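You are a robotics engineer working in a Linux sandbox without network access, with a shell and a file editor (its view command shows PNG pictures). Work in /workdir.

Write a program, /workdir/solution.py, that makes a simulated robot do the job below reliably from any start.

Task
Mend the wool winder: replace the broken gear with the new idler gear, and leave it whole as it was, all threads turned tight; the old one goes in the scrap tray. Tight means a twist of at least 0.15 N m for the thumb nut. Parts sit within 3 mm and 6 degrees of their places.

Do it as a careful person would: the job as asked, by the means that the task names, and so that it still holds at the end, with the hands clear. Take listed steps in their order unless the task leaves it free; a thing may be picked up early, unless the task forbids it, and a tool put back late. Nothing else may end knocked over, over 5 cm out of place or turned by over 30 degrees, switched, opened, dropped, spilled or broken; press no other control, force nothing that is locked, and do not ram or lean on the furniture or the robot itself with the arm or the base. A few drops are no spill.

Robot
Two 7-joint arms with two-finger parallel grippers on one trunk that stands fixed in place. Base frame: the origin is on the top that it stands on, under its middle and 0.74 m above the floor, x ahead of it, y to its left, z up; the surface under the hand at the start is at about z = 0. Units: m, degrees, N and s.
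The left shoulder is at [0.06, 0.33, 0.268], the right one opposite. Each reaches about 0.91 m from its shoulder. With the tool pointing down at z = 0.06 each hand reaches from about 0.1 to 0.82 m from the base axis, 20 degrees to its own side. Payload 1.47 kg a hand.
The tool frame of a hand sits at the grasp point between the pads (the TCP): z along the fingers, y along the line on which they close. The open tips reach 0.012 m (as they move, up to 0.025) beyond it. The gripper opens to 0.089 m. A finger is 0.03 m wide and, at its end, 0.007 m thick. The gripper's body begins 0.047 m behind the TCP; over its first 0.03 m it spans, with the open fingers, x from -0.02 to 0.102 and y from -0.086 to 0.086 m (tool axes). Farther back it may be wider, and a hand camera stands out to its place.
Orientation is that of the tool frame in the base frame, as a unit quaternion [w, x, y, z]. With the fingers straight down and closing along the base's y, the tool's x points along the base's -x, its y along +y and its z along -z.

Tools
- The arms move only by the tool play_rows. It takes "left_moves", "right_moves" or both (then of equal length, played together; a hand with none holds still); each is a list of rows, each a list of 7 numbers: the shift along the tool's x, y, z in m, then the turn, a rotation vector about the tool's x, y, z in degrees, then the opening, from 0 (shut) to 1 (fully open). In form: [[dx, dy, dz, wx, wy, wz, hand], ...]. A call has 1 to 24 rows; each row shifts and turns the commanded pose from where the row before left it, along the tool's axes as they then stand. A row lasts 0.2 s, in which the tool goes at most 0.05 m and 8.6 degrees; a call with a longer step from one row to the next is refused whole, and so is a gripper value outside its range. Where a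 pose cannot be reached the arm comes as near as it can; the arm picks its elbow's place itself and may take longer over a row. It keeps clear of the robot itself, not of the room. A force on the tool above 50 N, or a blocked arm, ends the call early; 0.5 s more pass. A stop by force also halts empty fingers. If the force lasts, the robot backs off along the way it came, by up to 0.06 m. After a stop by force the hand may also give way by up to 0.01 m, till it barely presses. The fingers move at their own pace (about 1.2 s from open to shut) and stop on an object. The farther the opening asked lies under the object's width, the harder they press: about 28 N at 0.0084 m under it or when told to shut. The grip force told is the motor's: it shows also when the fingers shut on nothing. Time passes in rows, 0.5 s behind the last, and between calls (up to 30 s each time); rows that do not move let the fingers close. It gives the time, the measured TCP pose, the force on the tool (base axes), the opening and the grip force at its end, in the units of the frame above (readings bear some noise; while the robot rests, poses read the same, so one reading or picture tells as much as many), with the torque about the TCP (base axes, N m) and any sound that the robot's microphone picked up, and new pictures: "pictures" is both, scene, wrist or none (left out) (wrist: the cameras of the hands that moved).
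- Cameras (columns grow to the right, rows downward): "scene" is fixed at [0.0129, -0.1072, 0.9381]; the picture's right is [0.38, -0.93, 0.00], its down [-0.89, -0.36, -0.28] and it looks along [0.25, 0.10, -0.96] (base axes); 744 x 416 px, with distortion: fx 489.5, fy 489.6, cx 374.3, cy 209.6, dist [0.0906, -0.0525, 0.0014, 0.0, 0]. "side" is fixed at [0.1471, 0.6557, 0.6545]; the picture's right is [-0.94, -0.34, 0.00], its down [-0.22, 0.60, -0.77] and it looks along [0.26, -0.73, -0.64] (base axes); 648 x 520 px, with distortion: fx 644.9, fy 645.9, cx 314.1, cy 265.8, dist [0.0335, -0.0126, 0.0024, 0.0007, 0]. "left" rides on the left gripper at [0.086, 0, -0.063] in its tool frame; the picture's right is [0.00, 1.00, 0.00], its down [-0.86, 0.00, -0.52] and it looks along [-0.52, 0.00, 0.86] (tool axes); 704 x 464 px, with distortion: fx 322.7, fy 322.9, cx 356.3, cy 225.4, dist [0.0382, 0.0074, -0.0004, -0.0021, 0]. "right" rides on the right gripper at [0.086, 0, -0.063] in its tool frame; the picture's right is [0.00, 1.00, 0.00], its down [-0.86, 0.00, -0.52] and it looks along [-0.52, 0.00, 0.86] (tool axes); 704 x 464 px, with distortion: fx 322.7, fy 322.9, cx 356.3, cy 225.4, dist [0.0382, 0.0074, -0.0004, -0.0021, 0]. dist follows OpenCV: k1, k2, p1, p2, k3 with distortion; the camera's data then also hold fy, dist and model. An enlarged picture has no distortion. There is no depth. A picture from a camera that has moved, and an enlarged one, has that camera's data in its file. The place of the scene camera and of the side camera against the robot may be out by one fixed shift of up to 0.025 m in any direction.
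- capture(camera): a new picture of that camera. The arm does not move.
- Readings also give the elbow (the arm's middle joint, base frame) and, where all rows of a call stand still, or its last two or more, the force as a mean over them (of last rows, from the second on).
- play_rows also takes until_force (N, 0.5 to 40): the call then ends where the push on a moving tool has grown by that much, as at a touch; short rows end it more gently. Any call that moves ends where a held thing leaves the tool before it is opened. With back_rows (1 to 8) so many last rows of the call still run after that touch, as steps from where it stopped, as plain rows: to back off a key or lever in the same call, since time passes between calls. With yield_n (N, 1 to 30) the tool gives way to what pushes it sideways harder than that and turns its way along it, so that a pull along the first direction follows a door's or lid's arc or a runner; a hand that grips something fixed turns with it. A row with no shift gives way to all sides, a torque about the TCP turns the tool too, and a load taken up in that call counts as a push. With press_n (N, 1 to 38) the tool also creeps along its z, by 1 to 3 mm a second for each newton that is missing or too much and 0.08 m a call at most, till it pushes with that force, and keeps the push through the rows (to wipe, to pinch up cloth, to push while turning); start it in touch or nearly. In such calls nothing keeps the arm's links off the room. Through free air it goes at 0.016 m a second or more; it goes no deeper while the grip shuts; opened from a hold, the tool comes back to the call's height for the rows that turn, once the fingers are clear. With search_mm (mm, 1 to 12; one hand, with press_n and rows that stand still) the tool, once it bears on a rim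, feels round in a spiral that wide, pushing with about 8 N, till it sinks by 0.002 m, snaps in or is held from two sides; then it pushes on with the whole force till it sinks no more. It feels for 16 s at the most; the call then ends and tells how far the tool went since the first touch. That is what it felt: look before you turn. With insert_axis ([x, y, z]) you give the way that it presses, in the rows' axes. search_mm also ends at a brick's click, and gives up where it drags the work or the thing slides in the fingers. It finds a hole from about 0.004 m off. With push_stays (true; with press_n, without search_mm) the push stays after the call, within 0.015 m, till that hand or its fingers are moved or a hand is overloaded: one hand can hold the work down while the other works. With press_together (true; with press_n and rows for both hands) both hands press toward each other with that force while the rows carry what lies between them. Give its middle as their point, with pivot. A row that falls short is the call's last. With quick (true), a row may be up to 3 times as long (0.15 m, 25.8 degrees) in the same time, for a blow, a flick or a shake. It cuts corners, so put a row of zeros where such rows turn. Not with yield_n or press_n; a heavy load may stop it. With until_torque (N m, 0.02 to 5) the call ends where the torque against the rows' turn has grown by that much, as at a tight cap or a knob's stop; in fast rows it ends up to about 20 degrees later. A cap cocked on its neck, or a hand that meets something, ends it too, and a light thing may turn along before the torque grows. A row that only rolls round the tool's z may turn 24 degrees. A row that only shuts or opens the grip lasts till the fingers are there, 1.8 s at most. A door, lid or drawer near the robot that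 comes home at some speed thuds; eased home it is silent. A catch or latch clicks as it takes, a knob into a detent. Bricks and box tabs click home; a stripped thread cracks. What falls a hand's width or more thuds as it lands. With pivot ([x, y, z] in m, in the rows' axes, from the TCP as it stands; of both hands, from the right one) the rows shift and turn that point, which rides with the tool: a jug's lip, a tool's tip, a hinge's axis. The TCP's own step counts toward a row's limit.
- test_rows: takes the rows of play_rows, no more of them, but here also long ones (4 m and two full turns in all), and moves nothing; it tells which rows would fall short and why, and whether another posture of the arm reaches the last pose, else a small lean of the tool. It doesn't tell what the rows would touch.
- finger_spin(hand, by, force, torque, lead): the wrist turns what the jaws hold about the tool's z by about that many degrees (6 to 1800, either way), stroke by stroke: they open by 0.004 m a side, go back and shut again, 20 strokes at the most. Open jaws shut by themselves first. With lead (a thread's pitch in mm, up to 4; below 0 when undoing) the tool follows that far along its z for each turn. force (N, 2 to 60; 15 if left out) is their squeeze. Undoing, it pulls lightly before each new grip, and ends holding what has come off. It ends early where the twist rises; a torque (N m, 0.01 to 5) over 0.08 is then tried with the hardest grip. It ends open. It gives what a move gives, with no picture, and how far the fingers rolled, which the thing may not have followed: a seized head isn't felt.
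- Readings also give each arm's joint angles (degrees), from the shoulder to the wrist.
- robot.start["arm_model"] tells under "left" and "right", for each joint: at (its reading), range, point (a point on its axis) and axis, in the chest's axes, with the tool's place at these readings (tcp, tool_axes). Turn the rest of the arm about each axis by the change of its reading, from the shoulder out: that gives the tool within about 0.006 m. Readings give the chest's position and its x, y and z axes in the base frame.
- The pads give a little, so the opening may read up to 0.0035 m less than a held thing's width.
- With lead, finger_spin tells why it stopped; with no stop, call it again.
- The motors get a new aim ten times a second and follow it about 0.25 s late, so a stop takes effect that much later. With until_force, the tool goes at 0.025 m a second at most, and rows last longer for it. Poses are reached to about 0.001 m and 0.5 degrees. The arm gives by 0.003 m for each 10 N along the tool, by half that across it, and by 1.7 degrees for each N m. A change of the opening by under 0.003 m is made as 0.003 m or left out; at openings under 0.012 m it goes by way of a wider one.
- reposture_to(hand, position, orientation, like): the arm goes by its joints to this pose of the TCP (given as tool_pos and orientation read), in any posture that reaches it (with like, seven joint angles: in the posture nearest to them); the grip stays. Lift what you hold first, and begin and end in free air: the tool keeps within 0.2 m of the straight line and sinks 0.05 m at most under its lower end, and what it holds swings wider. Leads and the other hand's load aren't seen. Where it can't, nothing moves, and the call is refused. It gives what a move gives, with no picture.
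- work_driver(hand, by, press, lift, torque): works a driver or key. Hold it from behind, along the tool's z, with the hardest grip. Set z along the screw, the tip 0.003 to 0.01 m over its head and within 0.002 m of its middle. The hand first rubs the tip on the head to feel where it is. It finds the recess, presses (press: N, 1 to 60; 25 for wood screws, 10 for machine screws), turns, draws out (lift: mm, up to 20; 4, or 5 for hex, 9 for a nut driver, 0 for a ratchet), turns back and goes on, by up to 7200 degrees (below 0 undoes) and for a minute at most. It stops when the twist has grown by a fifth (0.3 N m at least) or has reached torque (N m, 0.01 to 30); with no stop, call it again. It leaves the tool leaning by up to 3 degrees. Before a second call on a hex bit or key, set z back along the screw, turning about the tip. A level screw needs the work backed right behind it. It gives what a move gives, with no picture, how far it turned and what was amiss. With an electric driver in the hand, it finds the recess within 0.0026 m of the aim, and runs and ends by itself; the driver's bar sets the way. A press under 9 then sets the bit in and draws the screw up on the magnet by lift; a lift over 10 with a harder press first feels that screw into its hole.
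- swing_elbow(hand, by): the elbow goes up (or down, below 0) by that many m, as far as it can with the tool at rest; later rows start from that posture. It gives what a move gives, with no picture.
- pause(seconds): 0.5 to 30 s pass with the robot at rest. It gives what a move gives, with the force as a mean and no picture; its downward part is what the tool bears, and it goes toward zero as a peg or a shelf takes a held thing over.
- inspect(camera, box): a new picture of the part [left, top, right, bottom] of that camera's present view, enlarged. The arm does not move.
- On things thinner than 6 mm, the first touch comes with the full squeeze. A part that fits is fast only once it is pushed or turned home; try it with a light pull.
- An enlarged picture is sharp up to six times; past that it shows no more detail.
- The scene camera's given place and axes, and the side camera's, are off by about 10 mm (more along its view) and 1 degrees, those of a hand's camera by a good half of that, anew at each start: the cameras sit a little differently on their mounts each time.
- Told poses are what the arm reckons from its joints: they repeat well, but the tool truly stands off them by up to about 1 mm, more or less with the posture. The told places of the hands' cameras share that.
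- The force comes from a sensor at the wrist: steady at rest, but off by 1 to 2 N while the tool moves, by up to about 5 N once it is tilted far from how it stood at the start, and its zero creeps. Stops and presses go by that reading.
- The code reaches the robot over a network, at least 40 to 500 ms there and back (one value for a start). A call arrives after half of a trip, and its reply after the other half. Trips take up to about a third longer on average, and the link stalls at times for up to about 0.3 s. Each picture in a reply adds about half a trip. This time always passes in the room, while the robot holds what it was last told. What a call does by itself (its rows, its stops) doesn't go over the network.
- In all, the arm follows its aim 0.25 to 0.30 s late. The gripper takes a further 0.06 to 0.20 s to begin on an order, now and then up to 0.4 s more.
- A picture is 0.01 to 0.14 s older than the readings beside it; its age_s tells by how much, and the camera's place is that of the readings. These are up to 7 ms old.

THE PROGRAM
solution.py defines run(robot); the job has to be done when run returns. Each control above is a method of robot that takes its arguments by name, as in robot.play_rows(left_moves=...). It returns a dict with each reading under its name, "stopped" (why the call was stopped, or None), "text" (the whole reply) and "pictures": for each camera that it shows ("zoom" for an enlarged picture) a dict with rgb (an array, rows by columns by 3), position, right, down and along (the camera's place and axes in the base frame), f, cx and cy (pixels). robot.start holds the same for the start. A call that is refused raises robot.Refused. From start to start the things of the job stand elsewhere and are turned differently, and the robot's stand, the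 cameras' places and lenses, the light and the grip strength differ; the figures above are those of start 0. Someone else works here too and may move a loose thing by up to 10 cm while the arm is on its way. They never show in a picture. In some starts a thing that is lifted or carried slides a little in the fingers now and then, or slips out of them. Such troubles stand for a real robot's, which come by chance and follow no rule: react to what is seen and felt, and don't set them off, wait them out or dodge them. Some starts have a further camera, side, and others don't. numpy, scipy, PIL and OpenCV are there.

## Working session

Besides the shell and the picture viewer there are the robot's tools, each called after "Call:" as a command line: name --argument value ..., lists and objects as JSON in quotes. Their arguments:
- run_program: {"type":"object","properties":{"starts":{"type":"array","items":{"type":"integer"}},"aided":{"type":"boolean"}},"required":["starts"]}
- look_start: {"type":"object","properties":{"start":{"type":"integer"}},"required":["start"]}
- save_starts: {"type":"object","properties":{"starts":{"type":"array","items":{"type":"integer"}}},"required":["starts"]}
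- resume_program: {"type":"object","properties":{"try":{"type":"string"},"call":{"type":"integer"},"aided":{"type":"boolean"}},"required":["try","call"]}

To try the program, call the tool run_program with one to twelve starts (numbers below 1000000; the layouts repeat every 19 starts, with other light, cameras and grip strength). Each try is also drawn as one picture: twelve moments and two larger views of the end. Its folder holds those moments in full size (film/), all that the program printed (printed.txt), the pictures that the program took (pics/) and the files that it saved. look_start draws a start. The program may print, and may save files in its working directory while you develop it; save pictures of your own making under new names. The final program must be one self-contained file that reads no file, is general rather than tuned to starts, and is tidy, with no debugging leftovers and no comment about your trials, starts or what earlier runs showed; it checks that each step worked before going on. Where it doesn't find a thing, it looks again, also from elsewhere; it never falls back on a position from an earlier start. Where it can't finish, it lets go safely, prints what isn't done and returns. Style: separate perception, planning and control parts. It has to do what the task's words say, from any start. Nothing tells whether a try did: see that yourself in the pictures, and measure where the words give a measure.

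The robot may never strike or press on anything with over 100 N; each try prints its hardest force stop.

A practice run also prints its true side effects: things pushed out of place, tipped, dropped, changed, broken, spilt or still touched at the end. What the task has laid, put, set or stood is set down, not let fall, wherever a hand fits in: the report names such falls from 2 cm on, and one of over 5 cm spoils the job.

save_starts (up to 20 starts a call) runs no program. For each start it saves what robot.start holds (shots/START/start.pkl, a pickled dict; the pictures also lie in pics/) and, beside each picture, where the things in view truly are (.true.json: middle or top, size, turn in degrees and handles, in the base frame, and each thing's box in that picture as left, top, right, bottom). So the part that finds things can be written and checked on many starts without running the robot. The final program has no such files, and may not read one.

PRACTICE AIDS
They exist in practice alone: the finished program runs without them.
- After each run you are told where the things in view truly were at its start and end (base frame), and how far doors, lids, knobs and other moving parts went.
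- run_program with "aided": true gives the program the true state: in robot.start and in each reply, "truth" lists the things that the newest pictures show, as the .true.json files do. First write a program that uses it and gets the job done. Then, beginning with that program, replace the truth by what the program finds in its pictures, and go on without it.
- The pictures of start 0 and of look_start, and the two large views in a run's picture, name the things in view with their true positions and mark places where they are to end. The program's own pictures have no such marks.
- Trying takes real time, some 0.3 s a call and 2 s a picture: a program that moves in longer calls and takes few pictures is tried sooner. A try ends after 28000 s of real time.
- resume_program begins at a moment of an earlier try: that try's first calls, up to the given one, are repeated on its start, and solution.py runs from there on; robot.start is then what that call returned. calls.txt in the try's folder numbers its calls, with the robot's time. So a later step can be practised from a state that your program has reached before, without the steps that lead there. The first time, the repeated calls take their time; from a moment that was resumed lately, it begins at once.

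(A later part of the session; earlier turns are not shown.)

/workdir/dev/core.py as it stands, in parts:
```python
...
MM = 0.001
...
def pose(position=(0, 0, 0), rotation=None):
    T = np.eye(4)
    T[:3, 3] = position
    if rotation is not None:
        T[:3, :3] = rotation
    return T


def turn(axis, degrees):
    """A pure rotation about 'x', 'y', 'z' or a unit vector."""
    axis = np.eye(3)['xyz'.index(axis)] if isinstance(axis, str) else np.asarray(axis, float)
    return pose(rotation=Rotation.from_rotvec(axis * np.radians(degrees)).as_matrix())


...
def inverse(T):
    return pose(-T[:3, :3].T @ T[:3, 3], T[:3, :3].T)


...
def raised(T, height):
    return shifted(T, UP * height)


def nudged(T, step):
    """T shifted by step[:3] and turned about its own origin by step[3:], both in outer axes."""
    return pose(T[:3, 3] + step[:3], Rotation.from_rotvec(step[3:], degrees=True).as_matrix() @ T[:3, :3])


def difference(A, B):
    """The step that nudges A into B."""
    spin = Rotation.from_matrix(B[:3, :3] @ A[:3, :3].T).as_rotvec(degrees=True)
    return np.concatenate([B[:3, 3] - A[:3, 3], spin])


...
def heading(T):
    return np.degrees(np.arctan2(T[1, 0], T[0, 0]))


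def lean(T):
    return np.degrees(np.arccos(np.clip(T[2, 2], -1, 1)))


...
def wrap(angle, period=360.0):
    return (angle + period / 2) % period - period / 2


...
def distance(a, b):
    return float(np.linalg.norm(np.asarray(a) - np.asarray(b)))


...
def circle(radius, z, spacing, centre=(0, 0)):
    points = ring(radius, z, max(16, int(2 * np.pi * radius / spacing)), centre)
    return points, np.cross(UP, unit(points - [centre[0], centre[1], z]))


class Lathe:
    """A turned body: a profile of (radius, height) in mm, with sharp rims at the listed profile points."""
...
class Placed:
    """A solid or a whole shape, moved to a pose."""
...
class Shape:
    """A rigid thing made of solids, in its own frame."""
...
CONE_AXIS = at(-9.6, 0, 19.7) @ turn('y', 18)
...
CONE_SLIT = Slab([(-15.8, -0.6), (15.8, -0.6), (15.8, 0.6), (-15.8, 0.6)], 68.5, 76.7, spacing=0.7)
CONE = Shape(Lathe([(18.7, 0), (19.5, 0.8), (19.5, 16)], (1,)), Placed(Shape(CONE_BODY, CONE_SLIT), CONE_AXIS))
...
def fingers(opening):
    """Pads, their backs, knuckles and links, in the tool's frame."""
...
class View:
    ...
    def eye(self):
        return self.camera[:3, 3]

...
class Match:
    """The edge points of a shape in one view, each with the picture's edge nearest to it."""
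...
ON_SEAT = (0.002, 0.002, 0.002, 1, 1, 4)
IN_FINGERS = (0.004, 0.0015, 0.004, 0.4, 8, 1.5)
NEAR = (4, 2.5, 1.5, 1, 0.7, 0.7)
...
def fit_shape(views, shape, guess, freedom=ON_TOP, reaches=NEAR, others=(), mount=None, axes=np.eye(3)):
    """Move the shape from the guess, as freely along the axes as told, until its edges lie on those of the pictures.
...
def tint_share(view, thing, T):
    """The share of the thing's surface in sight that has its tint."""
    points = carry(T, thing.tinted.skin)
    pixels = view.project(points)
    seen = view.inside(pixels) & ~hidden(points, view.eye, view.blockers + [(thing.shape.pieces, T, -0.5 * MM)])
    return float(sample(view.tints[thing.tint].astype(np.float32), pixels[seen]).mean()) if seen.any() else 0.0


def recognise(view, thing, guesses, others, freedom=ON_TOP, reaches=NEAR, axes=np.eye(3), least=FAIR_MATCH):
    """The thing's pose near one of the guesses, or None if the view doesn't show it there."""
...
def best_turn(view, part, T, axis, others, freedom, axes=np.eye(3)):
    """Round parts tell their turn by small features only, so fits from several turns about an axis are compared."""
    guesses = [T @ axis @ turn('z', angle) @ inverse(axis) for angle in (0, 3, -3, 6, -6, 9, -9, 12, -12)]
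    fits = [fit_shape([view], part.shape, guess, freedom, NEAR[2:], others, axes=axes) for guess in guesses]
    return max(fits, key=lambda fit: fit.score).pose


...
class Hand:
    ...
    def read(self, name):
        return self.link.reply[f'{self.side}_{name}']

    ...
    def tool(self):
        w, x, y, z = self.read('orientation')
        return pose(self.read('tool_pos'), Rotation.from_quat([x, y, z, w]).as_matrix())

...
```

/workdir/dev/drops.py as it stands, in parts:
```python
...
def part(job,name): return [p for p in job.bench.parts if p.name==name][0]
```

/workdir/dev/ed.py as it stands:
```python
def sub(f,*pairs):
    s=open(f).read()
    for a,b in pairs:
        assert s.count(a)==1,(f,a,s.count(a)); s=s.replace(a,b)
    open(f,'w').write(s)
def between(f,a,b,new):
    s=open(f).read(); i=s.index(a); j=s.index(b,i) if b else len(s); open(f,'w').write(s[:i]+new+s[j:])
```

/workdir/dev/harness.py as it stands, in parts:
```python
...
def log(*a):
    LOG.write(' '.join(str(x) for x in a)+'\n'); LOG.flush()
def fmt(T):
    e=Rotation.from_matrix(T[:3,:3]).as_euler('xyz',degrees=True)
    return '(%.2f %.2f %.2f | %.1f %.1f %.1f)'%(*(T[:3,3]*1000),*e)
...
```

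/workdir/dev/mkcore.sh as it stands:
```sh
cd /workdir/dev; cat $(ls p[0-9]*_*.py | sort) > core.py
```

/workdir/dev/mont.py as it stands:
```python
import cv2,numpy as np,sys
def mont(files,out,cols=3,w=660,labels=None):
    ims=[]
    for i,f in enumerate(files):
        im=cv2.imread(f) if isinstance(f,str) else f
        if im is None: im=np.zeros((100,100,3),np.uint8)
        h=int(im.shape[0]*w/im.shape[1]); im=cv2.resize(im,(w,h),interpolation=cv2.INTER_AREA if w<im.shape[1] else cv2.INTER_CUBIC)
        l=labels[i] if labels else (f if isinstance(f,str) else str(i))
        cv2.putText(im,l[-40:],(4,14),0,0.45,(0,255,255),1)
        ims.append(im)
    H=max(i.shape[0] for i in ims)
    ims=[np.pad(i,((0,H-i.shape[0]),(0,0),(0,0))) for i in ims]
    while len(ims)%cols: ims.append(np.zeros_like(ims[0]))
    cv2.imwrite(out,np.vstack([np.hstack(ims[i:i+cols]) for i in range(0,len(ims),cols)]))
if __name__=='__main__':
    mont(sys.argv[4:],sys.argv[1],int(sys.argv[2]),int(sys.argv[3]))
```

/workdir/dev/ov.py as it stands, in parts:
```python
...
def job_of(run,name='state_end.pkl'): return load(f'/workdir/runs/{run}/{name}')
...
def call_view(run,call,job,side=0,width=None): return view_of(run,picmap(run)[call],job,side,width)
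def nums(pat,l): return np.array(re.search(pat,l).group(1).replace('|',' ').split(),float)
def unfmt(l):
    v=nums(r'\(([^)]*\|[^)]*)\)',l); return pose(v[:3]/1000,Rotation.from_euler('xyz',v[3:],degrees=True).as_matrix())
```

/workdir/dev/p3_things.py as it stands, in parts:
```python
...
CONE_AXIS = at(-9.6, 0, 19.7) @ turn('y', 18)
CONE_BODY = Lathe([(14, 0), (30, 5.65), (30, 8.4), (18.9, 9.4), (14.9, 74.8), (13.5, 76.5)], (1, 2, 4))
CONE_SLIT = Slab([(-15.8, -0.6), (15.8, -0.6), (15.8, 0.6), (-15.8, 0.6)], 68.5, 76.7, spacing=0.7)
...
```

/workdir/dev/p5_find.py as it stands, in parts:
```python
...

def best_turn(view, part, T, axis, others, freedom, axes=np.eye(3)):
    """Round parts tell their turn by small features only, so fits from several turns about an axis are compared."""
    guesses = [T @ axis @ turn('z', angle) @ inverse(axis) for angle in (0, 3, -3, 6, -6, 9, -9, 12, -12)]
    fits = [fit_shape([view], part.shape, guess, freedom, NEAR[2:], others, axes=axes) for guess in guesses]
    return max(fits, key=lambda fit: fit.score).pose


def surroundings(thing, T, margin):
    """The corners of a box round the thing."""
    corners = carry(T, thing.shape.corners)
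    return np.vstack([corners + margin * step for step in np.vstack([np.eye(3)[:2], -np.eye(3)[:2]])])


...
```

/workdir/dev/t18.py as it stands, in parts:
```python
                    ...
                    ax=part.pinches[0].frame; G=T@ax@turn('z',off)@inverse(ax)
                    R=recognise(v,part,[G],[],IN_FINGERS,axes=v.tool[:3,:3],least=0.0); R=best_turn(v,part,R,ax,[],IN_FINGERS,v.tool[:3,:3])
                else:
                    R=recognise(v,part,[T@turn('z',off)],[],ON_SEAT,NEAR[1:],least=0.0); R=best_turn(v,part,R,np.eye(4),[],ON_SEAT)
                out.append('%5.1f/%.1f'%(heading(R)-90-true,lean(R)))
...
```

```bash
cd /workdir/dev; python3 - <<'EOF'
from ed import *
sub('t18.py',("least=0.0); R=best_turn(v,part,R,ax","least=0.0)\n                    if R is None: out.append('99/None'); f0=fit_shape([v],part.shape,G,IN_FINGERS,axes=v.tool[:3,:3]); print('#',run,call,f0.score,tint_share(v,part,f0.pose),file=sys.stderr); continue\n                    R=best_turn(v,part,R,ax"))
EOF
python3 t18.py > /tmp/o.txt; sort -k1,2 -s /tmp/o.txt | awk '{k=$1 $2; for(i=8;i<=10;i++){split($i,a,"/"); e=a[1]<0?-a[1]:a[1]; if(e>m[k])m[k]=e; s[k]+=e*e; n[k]++; if(e>1.3)bad=1}; if(bad)print; bad=0} END{for(k in m)print k,"max",m[k],"rms",sqrt(s[k]/n[k]),n[k]}'
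```

```text
co L start20 true   0 olderr  -0.2  -1.9/2.8  -0.8/1.6  -1.3/1.7
co L start23 true   0 olderr  -0.3  -3.5/3.3  -3.5/3.3  -3.7/3.3
cr L start17 true   0 olderr   0.4   0.4/0.4 99/None   0.4/0.4
coS max 0.9 rms 0.493644 57
crS max 0.7 rms 0.363089 60
coL max 3.7 rms 0.935966 63
crL max 99 rms 12.4811 63# 032_start17 266 0.43347803 0.23842985928058624
```

```bash
cd /workdir/dev; grep -n "def overlay" -A14 tools.py | head -30; grep -A1 sight_load ../runs/032_start17/log.txt | grep crank | cut -c1-150; cat > t20.py <<'EOF'
from ov import *
from mont import mont
ims=[]
for run in ('042_start23','042_start20'):
    L=open(f'/workdir/runs/{run}/log.txt').read().split('\n'); job=job_of(run); part=job.bench.parts[0]
    for i,l in enumerate(L):
        if 'sight_load' in l and 'rec cone' in L[i+1]:
            call=int(l.split()[0][1:]); w=float(re.search(r' w (\S+)/',[x for x in L[:i] if ' w ' in x][-1])[1])/1000
            v=call_view(run,call,job,0); v.blockers=[(fingers(round(w,3)).pieces,v.tool,0.0)]
            T=unfmt(L[i+1]); ax=part.pinches[0].frame; print(L[i+1][:200])
            fits=[fit_shape([v],CONE,T@ax@turn('z',a)@inverse(ax),IN_FINGERS,NEAR[2:],axes=v.tool[:3,:3]) for a in (0,3,-3,6,-6)]
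            for f in fits: print(fmt(f.pose),'%.2f'%f.score,f.count)
            f=max(fits,key=lambda f:f.score)
            im=np.uint8(255*(v.rgb[...,::-1]/255.)**0.6); im=cv2.resize(im,None,fx=2,fy=2,interpolation=cv2.INTER_CUBIC)
            m=Match(v,CONE,f.pose,[],0.0007)
            for p,s,o in zip(m.pixels,m.strength,m.offsets): cv2.circle(im,tuple(np.int32((p+.25)*2*16)),20,(0,255,0) if s>.5 and abs(o)<2.5*m.noise else (255,0,255),-1,cv2.LINE_AA,4)
            ims.append(im[100:,350:1060])
mont(ims,'/tmp/m.png',2,710)
EOF
python3 t20.py
```

```text
24:def overlay(view,items,scale=1.0,reach=0.7):
25-    import core
26-    im=view.rgb[:,:,::-1].copy()
27-    im=np.clip(255*(im/255.)**0.75,0,255).astype(np.uint8)
28-    if scale!=1: im=cv2.resize(im,None,fx=scale,fy=scale,interpolation=cv2.INTER_CUBIC)
29-    for i,(shape,T) in enumerate(items):
30-        m=core.Match(view,shape,T,[it for j,it in enumerate(items) if j!=i],reach*0.001)
31-        for p,o,s in zip(m.pixels,m.offsets,m.strength):
32-            q=((p+0.5)*scale-0.5)*16
33-            cv2.circle(im,(int(q[0]),int(q[1])),12,(0,255,0) if s>0.5 and abs(o)<2.5*m.noise else (255,0,255),-1,cv2.LINE_AA,4)
34-    return im
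35-def tip(w): return float(np.interp(w,[0,0.022,0.032,0.05,0.07,0.0888],[0.0242,0.0249,0.0248,0.0228,0.0183,0.0123]))
36-def fingers_of(pic,w):
37-    import core
38-    cam=core.View(pic).told
    rec crank OK (365.31 46.43 88.03 | -0.3 0.2 90.4) d [-0.2   0.4   0.03 -0.29 -0.04  0.47] score 0.89 n 187 tint 0.44 fits 1 0.0s mid [365.13  60.0
    rec cone OK (265.83 -137.98 84.39 | -0.1 -3.1 89.7) d [ 1.34  0.2  -1.11  3.21 -0.01  0.19] score 0.69 n 282 tint 0.90 fits 7 0.4s mid [ 265.73 -144.96  132.4 ] TRUE [ 265. -143.  134.] yaw -90.0 
(265.90 -138.26 83.73 | -0.2 -3.3 89.9) 0.61 365
(265.45 -138.15 84.52 | 0.3 -2.9 91.4) 0.59 356
(266.68 -137.94 84.42 | -0.9 -3.2 86.4) 0.64 357
(264.34 -138.21 84.54 | 1.4 -3.0 95.3) 0.53 357
(267.16 -138.14 84.52 | -1.4 -3.0 85.1) 0.60 358
    rec cone OK (316.65 12.03 86.07 | -0.3 -4.5 89.8) d [ 1.5   0.59  0.07  4.75 -0.36  0.12] score 0.68 n 254 tint 0.91 fits 7 0.5s mid [316.36   3.89 133.89] TRUE [315.   7. 134.] yaw -90.0 tilt 0
(316.74 12.10 86.14 | -0.4 -4.5 89.7) 0.66 289
(316.47 12.36 86.80 | -0.0 -4.1 90.9) 0.66 285
(317.31 12.28 86.74 | -0.9 -4.1 86.3) 0.67 285
(315.06 12.13 85.56 | 1.0 -5.0 95.8) 0.57 292
(318.19 12.10 86.07 | -1.7 -4.7 84.3) 0.62 289
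```

View /tmp/m.png

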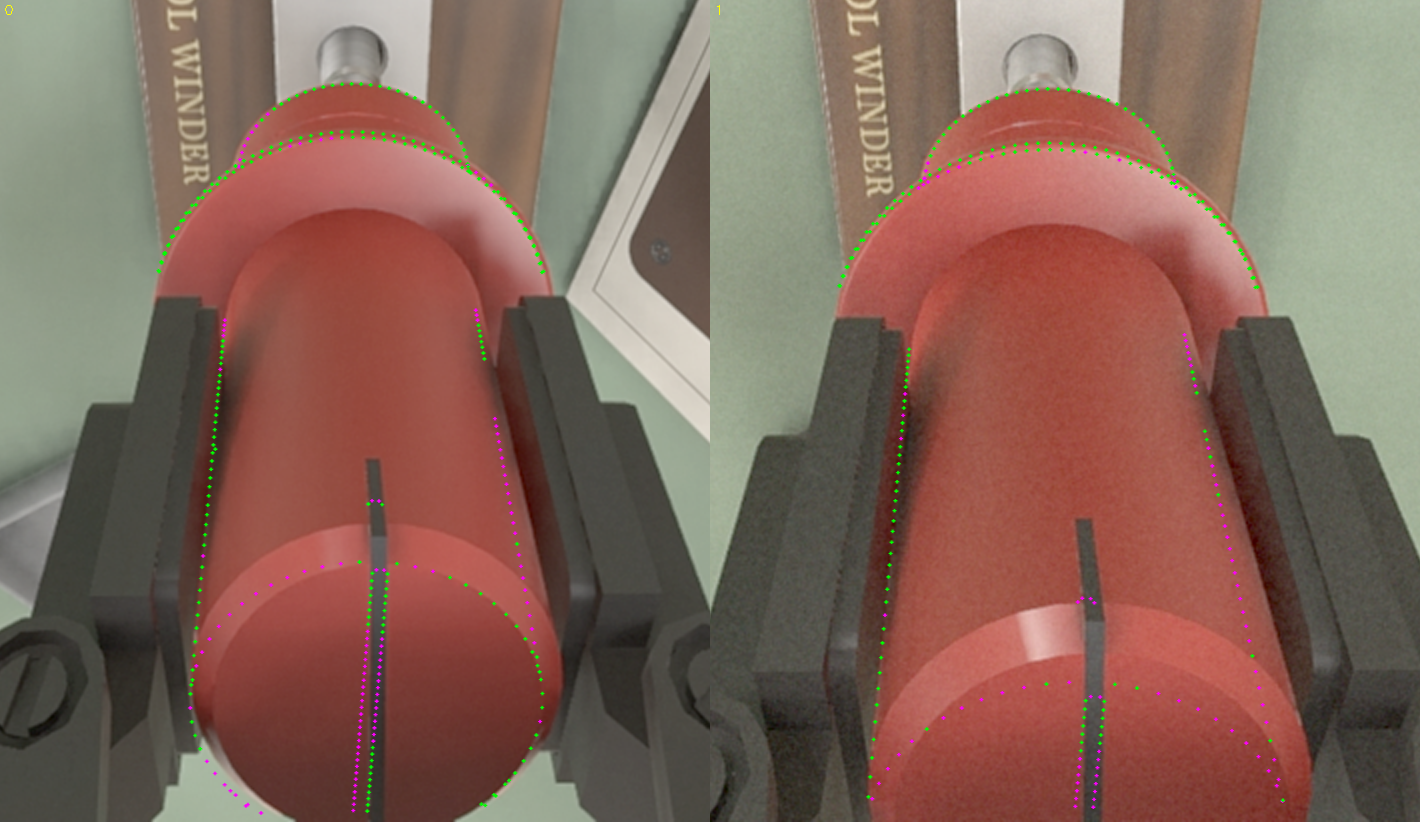

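```bash
cd /workdir/dev; cat > t21.py <<'EOF'
from ov import *
import time
rims=eval(sys.argv[1])
BODY=Lathe([(14, 0), (30, 5.65), (30, 8.4), (18.9, 9.4), (14.9, 74.8), (13.5, 76.5)], rims)
C=Shape(Lathe([(18.7, 0), (19.5, 0.8), (19.5, 16)], (1,)), Placed(Shape(BODY, CONE_SLIT), CONE_AXIS))
res=[]
for f in sorted(glob.glob('/workdir/runs/04[256]*/log.txt')+glob.glob('/workdir/runs/032*/log.txt')):
    run=f.split('/')[3]; L=open(f).read().split('\n'); job=None
    if run[:3] in('045','046'): continue
    for i,l in enumerate(L):
        if ('sight_load' in l) and re.match(r'\s+rec (cone) OK',L[i+1]):
            job=job or job_of(run); part=job.bench.parts[0]; part.shape=part.tinted=C
            call=int(l.split()[0][1:]); w=float(re.search(r' w (\S+)/',[x for x in L[:i] if ' w ' in x][-1])[1])/1000
            v=call_view(run,call,job,0); v.blockers=[(fingers(round(w,3)).pieces,v.tool,0.0)]
            T=unfmt(L[i+1]); true=float(re.search(r'yaw (\S+)',L[i+1])[1])+90; tilt=re.search(r'tilt (\S+)',L[i+1])[1]; out=[]
            d=nums(r' d \[(.*?)\]',L[i+1])*[.001,.001,.001,1,1,1]; G=nudged(T,-d); ax=part.pinches[0].frame; tool=v.tool
            for off in (0,7):
                t0=time.time(); G1=G@ax@turn('z',off)@inverse(ax)
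                guesses=[raised(G1,-s*MM) for s in (0,4,-4,8,12,16)]; guesses+=[nudged(guesses[1],[0,0,0,*(tool[:3,1]*a)]) for a in (10,-10)]
                R=recognise(v,part,guesses,[],IN_FINGERS,axes=tool[:3,:3])
                if R is None: out.append('None'); continue
                R=best_turn(v,part,R,ax,[],IN_FINGERS,tool[:3,:3]); s=fit_shape([v],C,R,IN_FINGERS,()).score
                out.append('%5.1f/%.1f/%.2f'%(heading(R)-90-true,lean(R),s)); res.append((abs(heading(R)-90-true),abs(lean(R)-float(tilt)),s))
            if any(r[0]>1.2 or r[1]>1.5 for r in res[-2:]): print(run[4:].ljust(7),'true %3.0f tilt %s'%(true,tilt),*out)
res=np.array(res); print(rims,'rms',np.sqrt((res**2).mean(0)),'min score',res[:,2].min())
EOF
python3 t21.py "(1,2,4,5)" & python3 t21.py "(1,2,3,4,5)"; wait
```

```text
start11 true   1 tilt 0  -0.8/1.6/0.54  -1.3/3.3/0.70
start20 true   0 tilt 0  -1.4/3.0/0.74  -2.6/2.2/0.63
start23 true   0 tilt 0  -3.7/3.3/0.59  -0.7/3.7/0.62
start8  true  -1 tilt 0  -0.0/0.3/0.79   3.6/3.3/0.63
(1, 2, 4, 5) rms [1.   1.29 0.78] min score 0.5420372486114502
start11 true   1 tilt 0  -0.8/1.6/0.52  -1.3/3.3/0.67
start20 true   0 tilt 0   1.0/4.2/0.65  -3.0/5.3/0.65
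start23 true   0 tilt 0  -2.4/1.0/0.65  -0.3/4.6/0.50
start8  true  -1 tilt 0   0.1/0.2/0.83  -2.3/3.3/0.61
(1, 2, 3, 4, 5) rms [0.81 1.52 0.79] min score 0.5031066536903381
```

```bash
cd /workdir/dev; cat > t22.py <<'EOF'
from ov import *
BODY=Lathe([(14, 0), (30, 5.65), (30, 8.4), (18.9, 9.4), (14.9, 74.8), (13.5, 76.5)], (1,2,3,4,5))
C=Shape(Lathe([(18.7, 0), (19.5, 0.8), (19.5, 16)], (1,)), Placed(Shape(BODY, CONE_SLIT), CONE_AXIS))
for run in ('042_start11','042_start20','042_start23','042_start8','042_start22','042_start32'):
    L=open(f'/workdir/runs/{run}/log.txt').read().split('\n'); job=job_of(run); part=job.bench.parts[0]
    for i,l in enumerate(L):
        if 'sight_load' in l and 'rec cone' in L[i+1]:
            call=int(l.split()[0][1:]); w=float(re.search(r' w (\S+)/',[x for x in L[:i] if ' w ' in x][-1])[1])/1000
            v=call_view(run,call,job,0); v.blockers=[(fingers(round(w,3)).pieces,v.tool,0.0)]; tool=v.tool
            T=unfmt(L[i+1]); d=nums(r' d \[(.*?)\]',L[i+1])*[.001,.001,.001,1,1,1]; G=nudged(T,-d)
            P=G@part.pinches[0].frame
            out=[]
            for s in (-2,0,2,4):
              for a in (-3,0,3):
                g=pose(P[:3,3])@turn(tool[:3,1],a)@pose(-P[:3,3])@raised(G,-s*MM)
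                for rc in (NEAR,NEAR[2:]):
                    f=fit_shape([v],C,g,IN_FINGERS,rc,axes=tool[:3,:3]); out.append((f.score,s,a,len(rc),difference(G,f.pose)*[1000,1000,1000,1,1,1]))
            out.sort(key=lambda o:-o[0]); print(run,'good',[o[1:4] for o in out if o[0]>out[0][0]-0.04])
            print('   %.2f'%out[0][0],out[0][4],'| plain',*['%.2f %s'%(o[0],o[4]) for o in out if o[1:3]==(0,0)])
EOF
python3 t22.py
```

```text
042_start11 good [(0, 3, 6), (2, 3, 6), (-2, 3, 6), (0, -3, 6)]
   0.58 [ 2.04 -0.59 -2.55  2.58 -0.24  1.09] | plain 0.52 [ 1.82 -0.84  1.57 -1.53 -0.14  1.06] 0.35 [ 0.25 -0.38 -0.92  0.29 -0.03 -0.09]
042_start20 good [(2, 0, 6), (4, 0, 6), (-2, 3, 6), (2, 3, 6)]
   0.67 [ 1.52 -0.97  2.34 -3.06  0.04  1.8 ] | plain 0.60 [ 1.52 -0.29  4.35 -3.05 -0.06  1.69] 0.52 [ 0.26  0.02  2.49 -1.66 -0.01  0.65]
042_start23 good [(2, 3, 6)]
   0.80 [ 1.79  0.58  0.84 -0.09  0.18 -0.02] | plain 0.57 [ 1.91  0.68  1.47 -0.61 -0.45  0.79] 0.43 [ 0.5   0.72  2.83 -1.76 -0.05 -0.02]
042_start8 good [(-2, 0, 6), (0, 0, 6)]
   0.82 [ 1.71  0.04  1.23 -0.22  0.08 -0.6 ] | plain 0.82 [ 1.71  0.04  1.23 -0.22  0.08 -0.6 ] 0.44 [ 0.5  -0.74  0.19 -0.74 -0.09  0.51]
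042_start22 good [(0, 3, 6), (0, 0, 4), (-2, 0, 6), (0, 0, 6), (0, -3, 6), (-2, -3, 6), (2, 3, 6), (0, 3, 4), (-2, 0, 4)]
   0.84 [-0.35  0.27  0.97 -0.03 -0.19  0.07] | plain 0.84 [-0.35  0.27  0.97 -0.03 -0.19  0.08] 0.84 [-0.35  0.27  0.97 -0.03 -0.19  0.08]
042_start32 good [(4, 0, 6), (2, -3, 6)]
   0.82 [-1.06  0.1  -3.85 -0.49 -0.53 -2.51] | plain 0.71 [-1.1   1.44 -1.2   0.74 -0.46 -2.04] 0.35 [-0.13  0.99 -0.51  0.5  -0.44 -2.25]
```

```bash
cd /workdir/dev; cat > e.py <<'EOF'
from ed import *
sub('p3_things.py',("(14.9, 74.8), (13.5, 76.5)], (1, 2, 4))","(14.9, 74.8), (13.5, 76.5)], (1, 2, 3, 4, 5))"))
between('p5_find.py','def best_turn(','def surroundings(','''TURNS = [turn('z', angle) for angle in (3, -3, 6, -6, 10, -10)]
JOLTS = TURNS + [turn('y', 3), turn('y', -3)] + [pose(shift) for shift in np.vstack([np.eye(3), -np.eye(3)]) * 2 * MM]


def polish(view, shape, T, frame, hops, others, freedom, axes=np.eye(3)):
    """A fit may hold on to edges next to the right ones; so hop off it, in a frame on the shape, while that helps."""
    best = fit_shape([view], shape, T, freedom, (), others)
    for _ in range(5):
        guesses = [best.pose @ frame @ hop @ inverse(frame) for hop in hops]
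        fit = max((fit_shape([view], shape, guess, freedom, NEAR[1:], others, axes=axes) for guess in guesses),
                  key=lambda fit: fit.score)
        if fit.score < best.score + 0.015:
            break
        best = fit
    return best


''')
EOF
python3 e.py; sh mkcore.sh; cat > t21.py <<'EOF'
from ov import *
import time
res=[]; names={'cone':'cone','crank':'crank','plate':'bridge plate','gear':'new gear','nut':'thumb nut'}
for f in sorted(glob.glob('/workdir/runs/042*/log.txt')+glob.glob('/workdir/runs/032*/log.txt')):
    run=f.split('/')[3]; L=open(f).read().split('\n'); job=None
    for i,l in enumerate(L):
      for name in sys.argv[1:]:
        if ('sight_load' in l) and L[i+1].startswith('    rec %s OK'%names[name]):
            job=job or job_of(run); part=[p for p in job.bench.parts if p.name==names[name]][0]
            call=int(l.split()[0][1:]); w=float(re.search(r' w (\S+)/',[x for x in L[:i] if ' w ' in x][-1])[1])/1000
            v=call_view(run,call,job,0); v.blockers=[(fingers(round(w,3)).pieces,v.tool,0.0)]
            T=unfmt(L[i+1]); true=float(re.search(r'yaw (\S+)',L[i+1])[1])+180; tilt=re.search(r'tilt (\S+)',L[i+1])[1]; out=[]
            d=nums(r' d \[(.*?)\]',L[i+1])*[.001,.001,.001,1,1,1]; G=nudged(T,-d); ax=part.pinches[0].frame; tool=v.tool
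            for off in (0,7) if name in('cone','crank') else (0,):
                t0=time.time(); G1=G@ax@turn('z',off)@inverse(ax)
                guesses=[raised(G1,-s*MM) for s in (0,4,-4,8,12,16)]; guesses+=[nudged(guesses[1],[0,0,0,*(tool[:3,1]*a)]) for a in (10,-10)]
                R=recognise(v,part,guesses,[],IN_FINGERS,axes=tool[:3,:3],least=0.3)
                if R is None: out.append('None'); res.append((9,9,0,0,0,0,name)); continue
                F=polish(v,part.shape,R,ax,JOLTS,[],IN_FINGERS,tool[:3,:3]); R0=R; R=F.pose; s=F.score
                e=wrap(heading(R)-true,part.period or 1e-3)
                out.append('%5.1f/%.1f/%.2f'%(e,lean(R),s)); res.append((abs(e),abs(lean(R)-float(tilt)),s,time.time()-t0,distance(R[:3,3],R0[:3,3])*1000,abs(lean(R0)-float(tilt)),name))
            if any(r[0]>1.2 or r[1]>1.5 for r in res[-len(out):]): print(name,run[4:].ljust(7),'tilt %s'%tilt,*out)
for name in sys.argv[1:]:
    r=np.array([x[:-1] for x in res if x[-1]==name]); print(name,'rms yaw,lean,score,t,shift,oldlean',np.sqrt((r**2).mean(0)),'min score %.2f'%r[:,2].min())
EOF
python3 t21.py cone nut & python3 t21.py crank plate gear; wait
```

```text
crank rms yaw,lean,score,t,shift,oldlean [0.47 0.41 0.87 0.85 0.66 1.07] min score 0.84
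plate rms yaw,lean,score,t,shift,oldlean [0.51 0.34 0.84 0.41 0.24 0.37] min score 0.80
gear rms yaw,lean,score,t,shift,oldlean [0.45 0.35 0.83 0.26 0.   0.35] min score 0.78
nut start7  tilt 0   0.0/1.6/0.85
cone start20 tilt 0   0.1/0.8/0.81   8.4/3.6/0.68
nut start23 tilt 0  -0.0/2.6/0.78
nut start37 tilt 1   0.0/2.5/0.86
nut start7  tilt 0   0.0/2.6/0.83
cone rms yaw,lean,score,t,shift,oldlean [1.34 0.66 0.82 1.28 1.55 2.06] min score 0.68
nut rms yaw,lean,score,t,shift,oldlean [0.   0.89 0.85 0.52 0.8  0.52] min score 0.78
```

```bash
cd /workdir/dev; cat > e.py <<'EOF'
from ed import *
between('p5_find.py','TURNS = [','def surroundings(','''HOPS = ([turn('z', side * angle) for angle in (3, 6, 10, 14) for side in (1, -1)] + [turn('y', 3), turn('y', -3)]
        + [pose(shift) for shift in np.vstack([np.eye(3), -np.eye(3)]) * 2 * MM])


def polish(view, part, T, others, freedom, axes=np.eye(3)):
    """A better pose for a part whose turn matters. A fit may cling to edges next to the right ones, so it is
    begun anew a hop away for as long as that helps."""
    best = fit_shape([view], part.shape, T, freedom, (), others)
    for _ in range(5 if part.period == 360 else 0):
        frame = part.pinches[0].frame
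        fits = [fit_shape([view], part.shape, best.pose @ frame @ hop @ inverse(frame), freedom, NEAR[1:], others,
                          axes=axes) for hop in HOPS]
        fit = max(fits, key=lambda fit: fit.score)
        if fit.score < best.score + 0.015:
            break
        best = fit
    return best.pose


''')
EOF
python3 e.py; sh mkcore.sh; cat > t21.py <<'EOF'
from ov import *
import time
res=[]; name=sys.argv[1]
for f in sorted(glob.glob('/workdir/runs/042*/log.txt')+glob.glob('/workdir/runs/032*/log.txt')):
    run=f.split('/')[3]; L=open(f).read().split('\n'); job=None
    for i,l in enumerate(L):
        if ('shows_seated' in l) and L[i+1].startswith('    rec %s OK'%name):
            job=job or job_of(run); part=[p for p in job.bench.parts if p.name==name][0]
            call=int(l.split()[0][1:]); w=float(re.search(r' w (\S+)/',[x for x in L[:i] if ' w ' in x][-1])[1])/1000
            v=call_view(run,call,job,0); v.blockers=[(fingers(round(w,3)).pieces,v.tool,0.001)]
            T=unfmt(L[i+1]); true=float(re.search(r'yaw (\S+)',L[i+1])[1])+180; out=[]
            d=nums(r' d \[(.*?)\]',L[i+1])*[.001,.001,.001,1,1,1]; G=nudged(T,-d)
            for off in (0,5,-7):
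                t0=time.time(); G1=G@turn('z',off)
                R=recognise(v,part,[G1],[],ON_SEAT,NEAR[1:])
                if R is None: out.append('None'); continue
                R=polish(v,part,R,[],ON_SEAT); s=fit_shape([v],part.shape,R,ON_SEAT,()).score
                e=wrap(heading(R)-true)
                out.append('%5.1f/%.1f/%.2f/%.1f'%(e,lean(R),s,distance(R[:3,3],G[:3,3])*1000)); res.append((abs(e),lean(R),s,time.time()-t0,distance(R[:3,3],G[:3,3])*1000))
            if 'None' in out or any(r[0]>1.2 or r[1]>1.5 or r[4]>1.8 for r in res[-len(out):]): print(name,run[4:].ljust(7),*out)
r=np.array(res); print(name,'rms yaw,lean,score,t,shift',np.sqrt((r**2).mean(0)),'min score %.2f'%r[:,2].min(),r.max(0))
EOF
python3 t21.py cone & (python3 t21.py crank;  python3 t21.py "bridge plate") ; wait
```

```text
crank start28  -0.2/0.1/0.80/0.7  -0.1/0.1/0.80/0.7 None
crank rms yaw,lean,score,t,shift [0.38 0.17 0.82 0.75 0.71] min score 0.78 [0.68 0.39 0.86 1.41 1.35]
bridge plate start10  -0.2/0.2/0.84/0.8 None None
bridge plate start11  -0.5/0.1/0.82/0.5 None None
bridge plate start14  -0.3/0.3/0.86/0.7 None None
bridge plate start16   0.4/0.1/0.87/0.6 None None
bridge plate start17   0.1/0.1/0.84/0.9 None None
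bridge plate start2   -0.6/0.1/0.85/0.2 None None
bridge plate start4   -0.1/0.1/0.85/0.7 None None
bridge plate start5   -0.1/0.1/0.87/0.6 None None
bridge plate start6   -0.1/0.0/0.82/1.0 None None
bridge plate start7   -0.7/0.2/0.82/0.7 None None
bridge plate start9   -0.1/0.2/0.85/1.1 None None
bridge plate start11  -0.7/0.1/0.83/0.7 None None
bridge plate start19  -0.4/0.2/0.82/1.0 None None
bridge plate start20  -0.3/0.2/0.84/0.1 None None
bridge plate start22   0.3/0.2/0.82/0.6   0.3/0.3/0.83/0.6 None
bridge plate start23  -0.4/0.1/0.80/0.8 None None
bridge plate start28   0.1/0.1/0.82/0.9 None None
bridge plate start31   0.2/0.2/0.83/0.7 None None
bridge plate start32   0.3/0.1/0.83/1.2 None None
bridge plate start34  -0.0/0.1/0.81/1.0 None None
bridge plate start37   0.4/0.3/0.86/0.5 None None
bridge plate start7   -0.4/0.3/0.83/0.3 None None
bridge plate start8   -0.6/0.4/0.85/0.6 None None
bridge plate rms yaw,lean,score,t,shift [0.38 0.2  0.84 0.41 0.75] min score 0.80 [0.74 0.39 0.87 0.7  1.2 ]
cone rms yaw,lean,score,t,shift [0.48 0.27 0.83 1.09 0.9 ] min score 0.80 [0.83 0.65 0.85 2.13 1.68]
```

```bash
cd /workdir; ls; ls dev; wc -l dev/p*.py; cat dev/p5_find.py
```

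```text
dev
pics
runs
shots
solution.py
start0
DESIGN.md
P1.pkl
P2.pkl
__pycache__
bias.py
brief.sh
c11.png
c13.png
c15.png
c17.png
c3.png
c6.png
c8.png
c9.png
core.py
drops.py
e.py
ed.py
harness.py
joint.py
lib0.py
m.png
m1.png
m2.png
mkcore.sh
mont.py
mount0.pkl
old1
old2
ov.py
p1_geometry.py
p2_solids.py
p3_things.py
p4_fit.py
p5_find.py
p6_plan.py
p7_control.py
p8_crew.py
p9_job.py
pfit.py
seg.sh
shapes_param.py
short.sh
summ.py
t1.py
t10.py
t11.py
t12.py
t13.py
t14.py
t15.py
t16.py
t17.py
t18.py
t19.py
t2.py
t20.py
t21.py
t22.py
t3.py
t4.py
t5.py
t6.py
t7.py
t8.py
t9.py
tools.py
unused.py
yaws.py
yaws2.py
  100 dev/p1_geometry.py
  221 dev/p2_solids.py
  171 dev/p3_things.py
  193 dev/p4_fit.py
  168 dev/p5_find.py
  300 dev/p6_plan.py
  286 dev/p7_control.py
  199 dev/p8_crew.py
  347 dev/p9_job.py
   28 dev/pfit.py
 2013 total


# ======================================================================================
# Perception: finding things by their outlines and tints
# ======================================================================================

class Grid:
    """Square cells on a level plane; the first index runs along x."""

    def __init__(self, low, high, cell):
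        self.low, self.cell = np.asarray(low, float), cell
        self.shape = tuple(np.ceil((np.asarray(high) - self.low) / cell).astype(int) + 1)

    def points(self, z):
        i, j = np.indices(self.shape)
        return np.dstack([self.low[0] + i * self.cell, self.low[1] + j * self.cell, np.full(self.shape, z)])

    def index(self, points):
        cells = np.rint((points[..., :2] - self.low) / self.cell).astype(int)
        return np.clip(cells[..., 0], 0, self.shape[0] - 1), np.clip(cells[..., 1], 0, self.shape[1] - 1)

    def fill(self, image, points, value):
        """Paint the convex hull of the points."""
        corners = np.rint((points[:, 1::-1] - self.low[::-1]) / self.cell * 16).astype(np.int32)
        cv2.fillConvexPoly(image, cv2.convexHull(corners), value, shift=4)

    def redraw(self, view, image, z):
        """The view's image as it falls on the cells at that height; 0 outside the picture."""
        pixels = view.project(self.points(z).reshape(-1, 3)).reshape(self.shape + (2,))
        return sample(image.astype(np.float32), pixels, cv2.BORDER_CONSTANT)


def disc(radius):
    return cv2.getStructuringElement(cv2.MORPH_ELLIPSE, (2 * int(round(radius)) + 1,) * 2)


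def stencil(shape, T, eye, z, cell):
    """Weights that add up to 1 over the shape's outline, as the eye sees it on a plane, and to -1 just around it."""
    def fallen(points):
        return (eye + (points - eye) * (eye[2] - z) / np.maximum(eye[2] - points[:, 2:], 0.02))[:, :2]

    band = max(2, 0.006 / cell)
    half = (np.ceil(np.abs(fallen(carry(T, shape.corners))).max() / cell) + band + 2) * cell
    grid = Grid((-half, -half), (half - cell / 2,) * 2, cell)
    inside = np.zeros(grid.shape, np.uint8)
    for piece in shape.pieces:
        grid.fill(inside, fallen(carry(T, piece.corners)), 1)
    around = cv2.dilate(inside, disc(band + 1)) - cv2.dilate(inside, disc(1))
    return (inside / inside.sum() - around / around.sum()).astype(np.float32)


class Search:
    """Where in one view a thing could be, by how well its outline covers pixels of its tint and stands out."""

    def __init__(self, view, thing, known):
        self.view, self.thing = view, thing
        blocked = view.covered(view.blockers)
        self.evidence = []
        for tint, shape in (('any', thing.shape), (thing.tint, thing.tinted)):
            explained = view.covered([(other.shape.pieces, other.pose, 0.002) for other in known
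                                      if tint in ('any', other.tint)])
            self.evidence.append((np.where(blocked | explained, 0, np.where(view.tints[tint], 0.5, -0.5)), shape))

    def scan(self, centre, span, stances):
        """For the cells round the centre, the best merit of the stances (poses over the origin) and which has it."""
        shape = self.thing.shape
        cell = float(np.clip(shape.radius / 20, 0.001, 0.004))
        z = np.mean([carry(stance, shape.middle)[2] for stance in stances])
        grid = Grid(centre - span - 2 * shape.radius, centre + span + 2 * shape.radius, cell)
        merits = np.zeros((len(stances),) + grid.shape, np.float32)
        for image, shape in self.evidence:
            plan = grid.redraw(self.view, image, z)
            for merit, stance in zip(merits, stances):
                weights = stencil(shape, stance, self.view.eye - [*centre, 0], z, cell)
                merit += cv2.filter2D(plan, -1, weights, borderType=cv2.BORDER_CONSTANT) / 2
        places = grid.points(0.0)
        merits[:, np.abs(places[..., :2] - centre).max(axis=2) > span] = 0
        return places, merits

    def likeliest(self, centre, span, stances):
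        """The best merit (1 at most) of the stances near the centre, and the pose that has it."""
        places, merits = self.scan(centre, span, stances)
        k, i, j = np.unravel_index(merits.argmax(), merits.shape)
        return float(merits[k, i, j]), shifted(stances[k], places[i, j])

    def candidates(self, centre, span, count):
        """The likeliest few places of the thing, each as the pose in which it would stand there."""
        stances, radius = self.thing.stances(), self.thing.shape.radius
        places, merits = self.scan(np.asarray(centre, float), span, stances)
        best = merits.max(axis=0)
        found = []
        while len(found) < count and best.max() > 0.2:
            peak = places[np.unravel_index(best.argmax(), best.shape)]
            best[np.linalg.norm(places - peak, axis=2) < radius] = 0
            found.append(self.likeliest(peak[:2], 0.01 + 0.4 * radius, stances))
        return [T for merit, T in sorted(found, key=lambda pair: -pair[0]) if merit > 0.25]

    def tumbles(self, centre, count=8):
        """The likeliest few poses of a part that lies near the centre any way up."""
        found = [self.likeliest(centre, 0.025, stances) for stances in self.thing.tumbles()]
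        return [found[0][1]] + [T for _, T in sorted(found[1:], key=lambda pair: -pair[0])[:count]]


def tint_share(view, thing, T):
    """The share of the thing's surface in sight that has its tint."""
    points = carry(T, thing.tinted.skin)
    pixels = view.project(points)
    seen = view.inside(pixels) & ~hidden(points, view.eye, view.blockers + [(thing.shape.pieces, T, -0.5 * MM)])
    return float(sample(view.tints[thing.tint].astype(np.float32), pixels[seen]).mean()) if seen.any() else 0.0


def recognise(view, thing, guesses, others, freedom=ON_TOP, reaches=NEAR, axes=np.eye(3), least=FAIR_MATCH):
    """The thing's pose near one of the guesses, or None if the view doesn't show it there."""
    best_score, best = least, None
    for guess, yaw in product(guesses, (0, 7, -7) if thing.period == 20 else (0,)):
        fit = fit_shape([view], thing.shape, guess @ turn('z', yaw), freedom, reaches, others, axes=axes)
        if fit.score > best_score and tint_share(view, thing, fit.pose) > 0.25:
            idle_turn = 0 if thing.period else heading(inverse(guess) @ fit.pose)
            best_score, best = fit.score, fit.pose @ turn('z', -idle_turn)
        if best_score > (0.85 if freedom is LOOSE else 0.75):
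            break
    return best


HOPS = ([turn('z', side * angle) for angle in (3, 6, 10, 14) for side in (1, -1)] + [turn('y', 3), turn('y', -3)]
        + [pose(shift) for shift in np.vstack([np.eye(3), -np.eye(3)]) * 2 * MM])


def polish(view, part, T, others, freedom, axes=np.eye(3)):
    """A better pose for a part whose turn matters. A fit may cling to edges next to the right ones, so it is
    begun anew a hop away for as long as that helps."""
    best = fit_shape([view], part.shape, T, freedom, (), others)
    for _ in range(5 if part.period == 360 else 0):
        frame = part.pinches[0].frame
        fits = [fit_shape([view], part.shape, best.pose @ frame @ hop @ inverse(frame), freedom, NEAR[1:], others,
                          axes=axes) for hop in HOPS]
        fit = max(fits, key=lambda fit: fit.score)
        if fit.score < best.score + 0.015:
            break
        best = fit
    return best.pose


def surroundings(thing, T, margin):
    """The corners of a box round the thing."""
    corners = carry(T, thing.shape.corners)
    return np.vstack([corners + margin * step for step in np.vstack([np.eye(3)[:2], -np.eye(3)[:2]])])


def fit_mount(views, winder, known):
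    """Fit the winder's pose together with the mount of the camera that took the views; gives the pose, or None."""
    mount = views[0].mount
    mount.step = np.zeros(6)
    equations, places = [], []
    for view in views:
        _, guess = Search(view, winder, known).likeliest(flat(winder.pose), 0.035, [turn('z', heading(winder.pose))])
        T = recognise(view, winder, [guess], [], UNCALIBRATED, FAR)
        if T is not None:
            equations.append(np.hstack([np.eye(3)[:, :2], -view.camera[:3, :3]]))
            places.append(T[:3, 3])
    if len(places) >= 3:
        x, y, *mount.step[:3] = np.linalg.lstsq(np.vstack(equations), np.concatenate(places), rcond=None)[0]
        guess = upright(x, y, 0, heading(winder.pose))
        fit = fit_shape(views, winder.shape, guess, ON_TOP, NEAR[:2] + NEAR, mount=mount)
        if fit.score > 0.58:
            return fit.pose
    mount.step = np.zeros(6)
    return None
```

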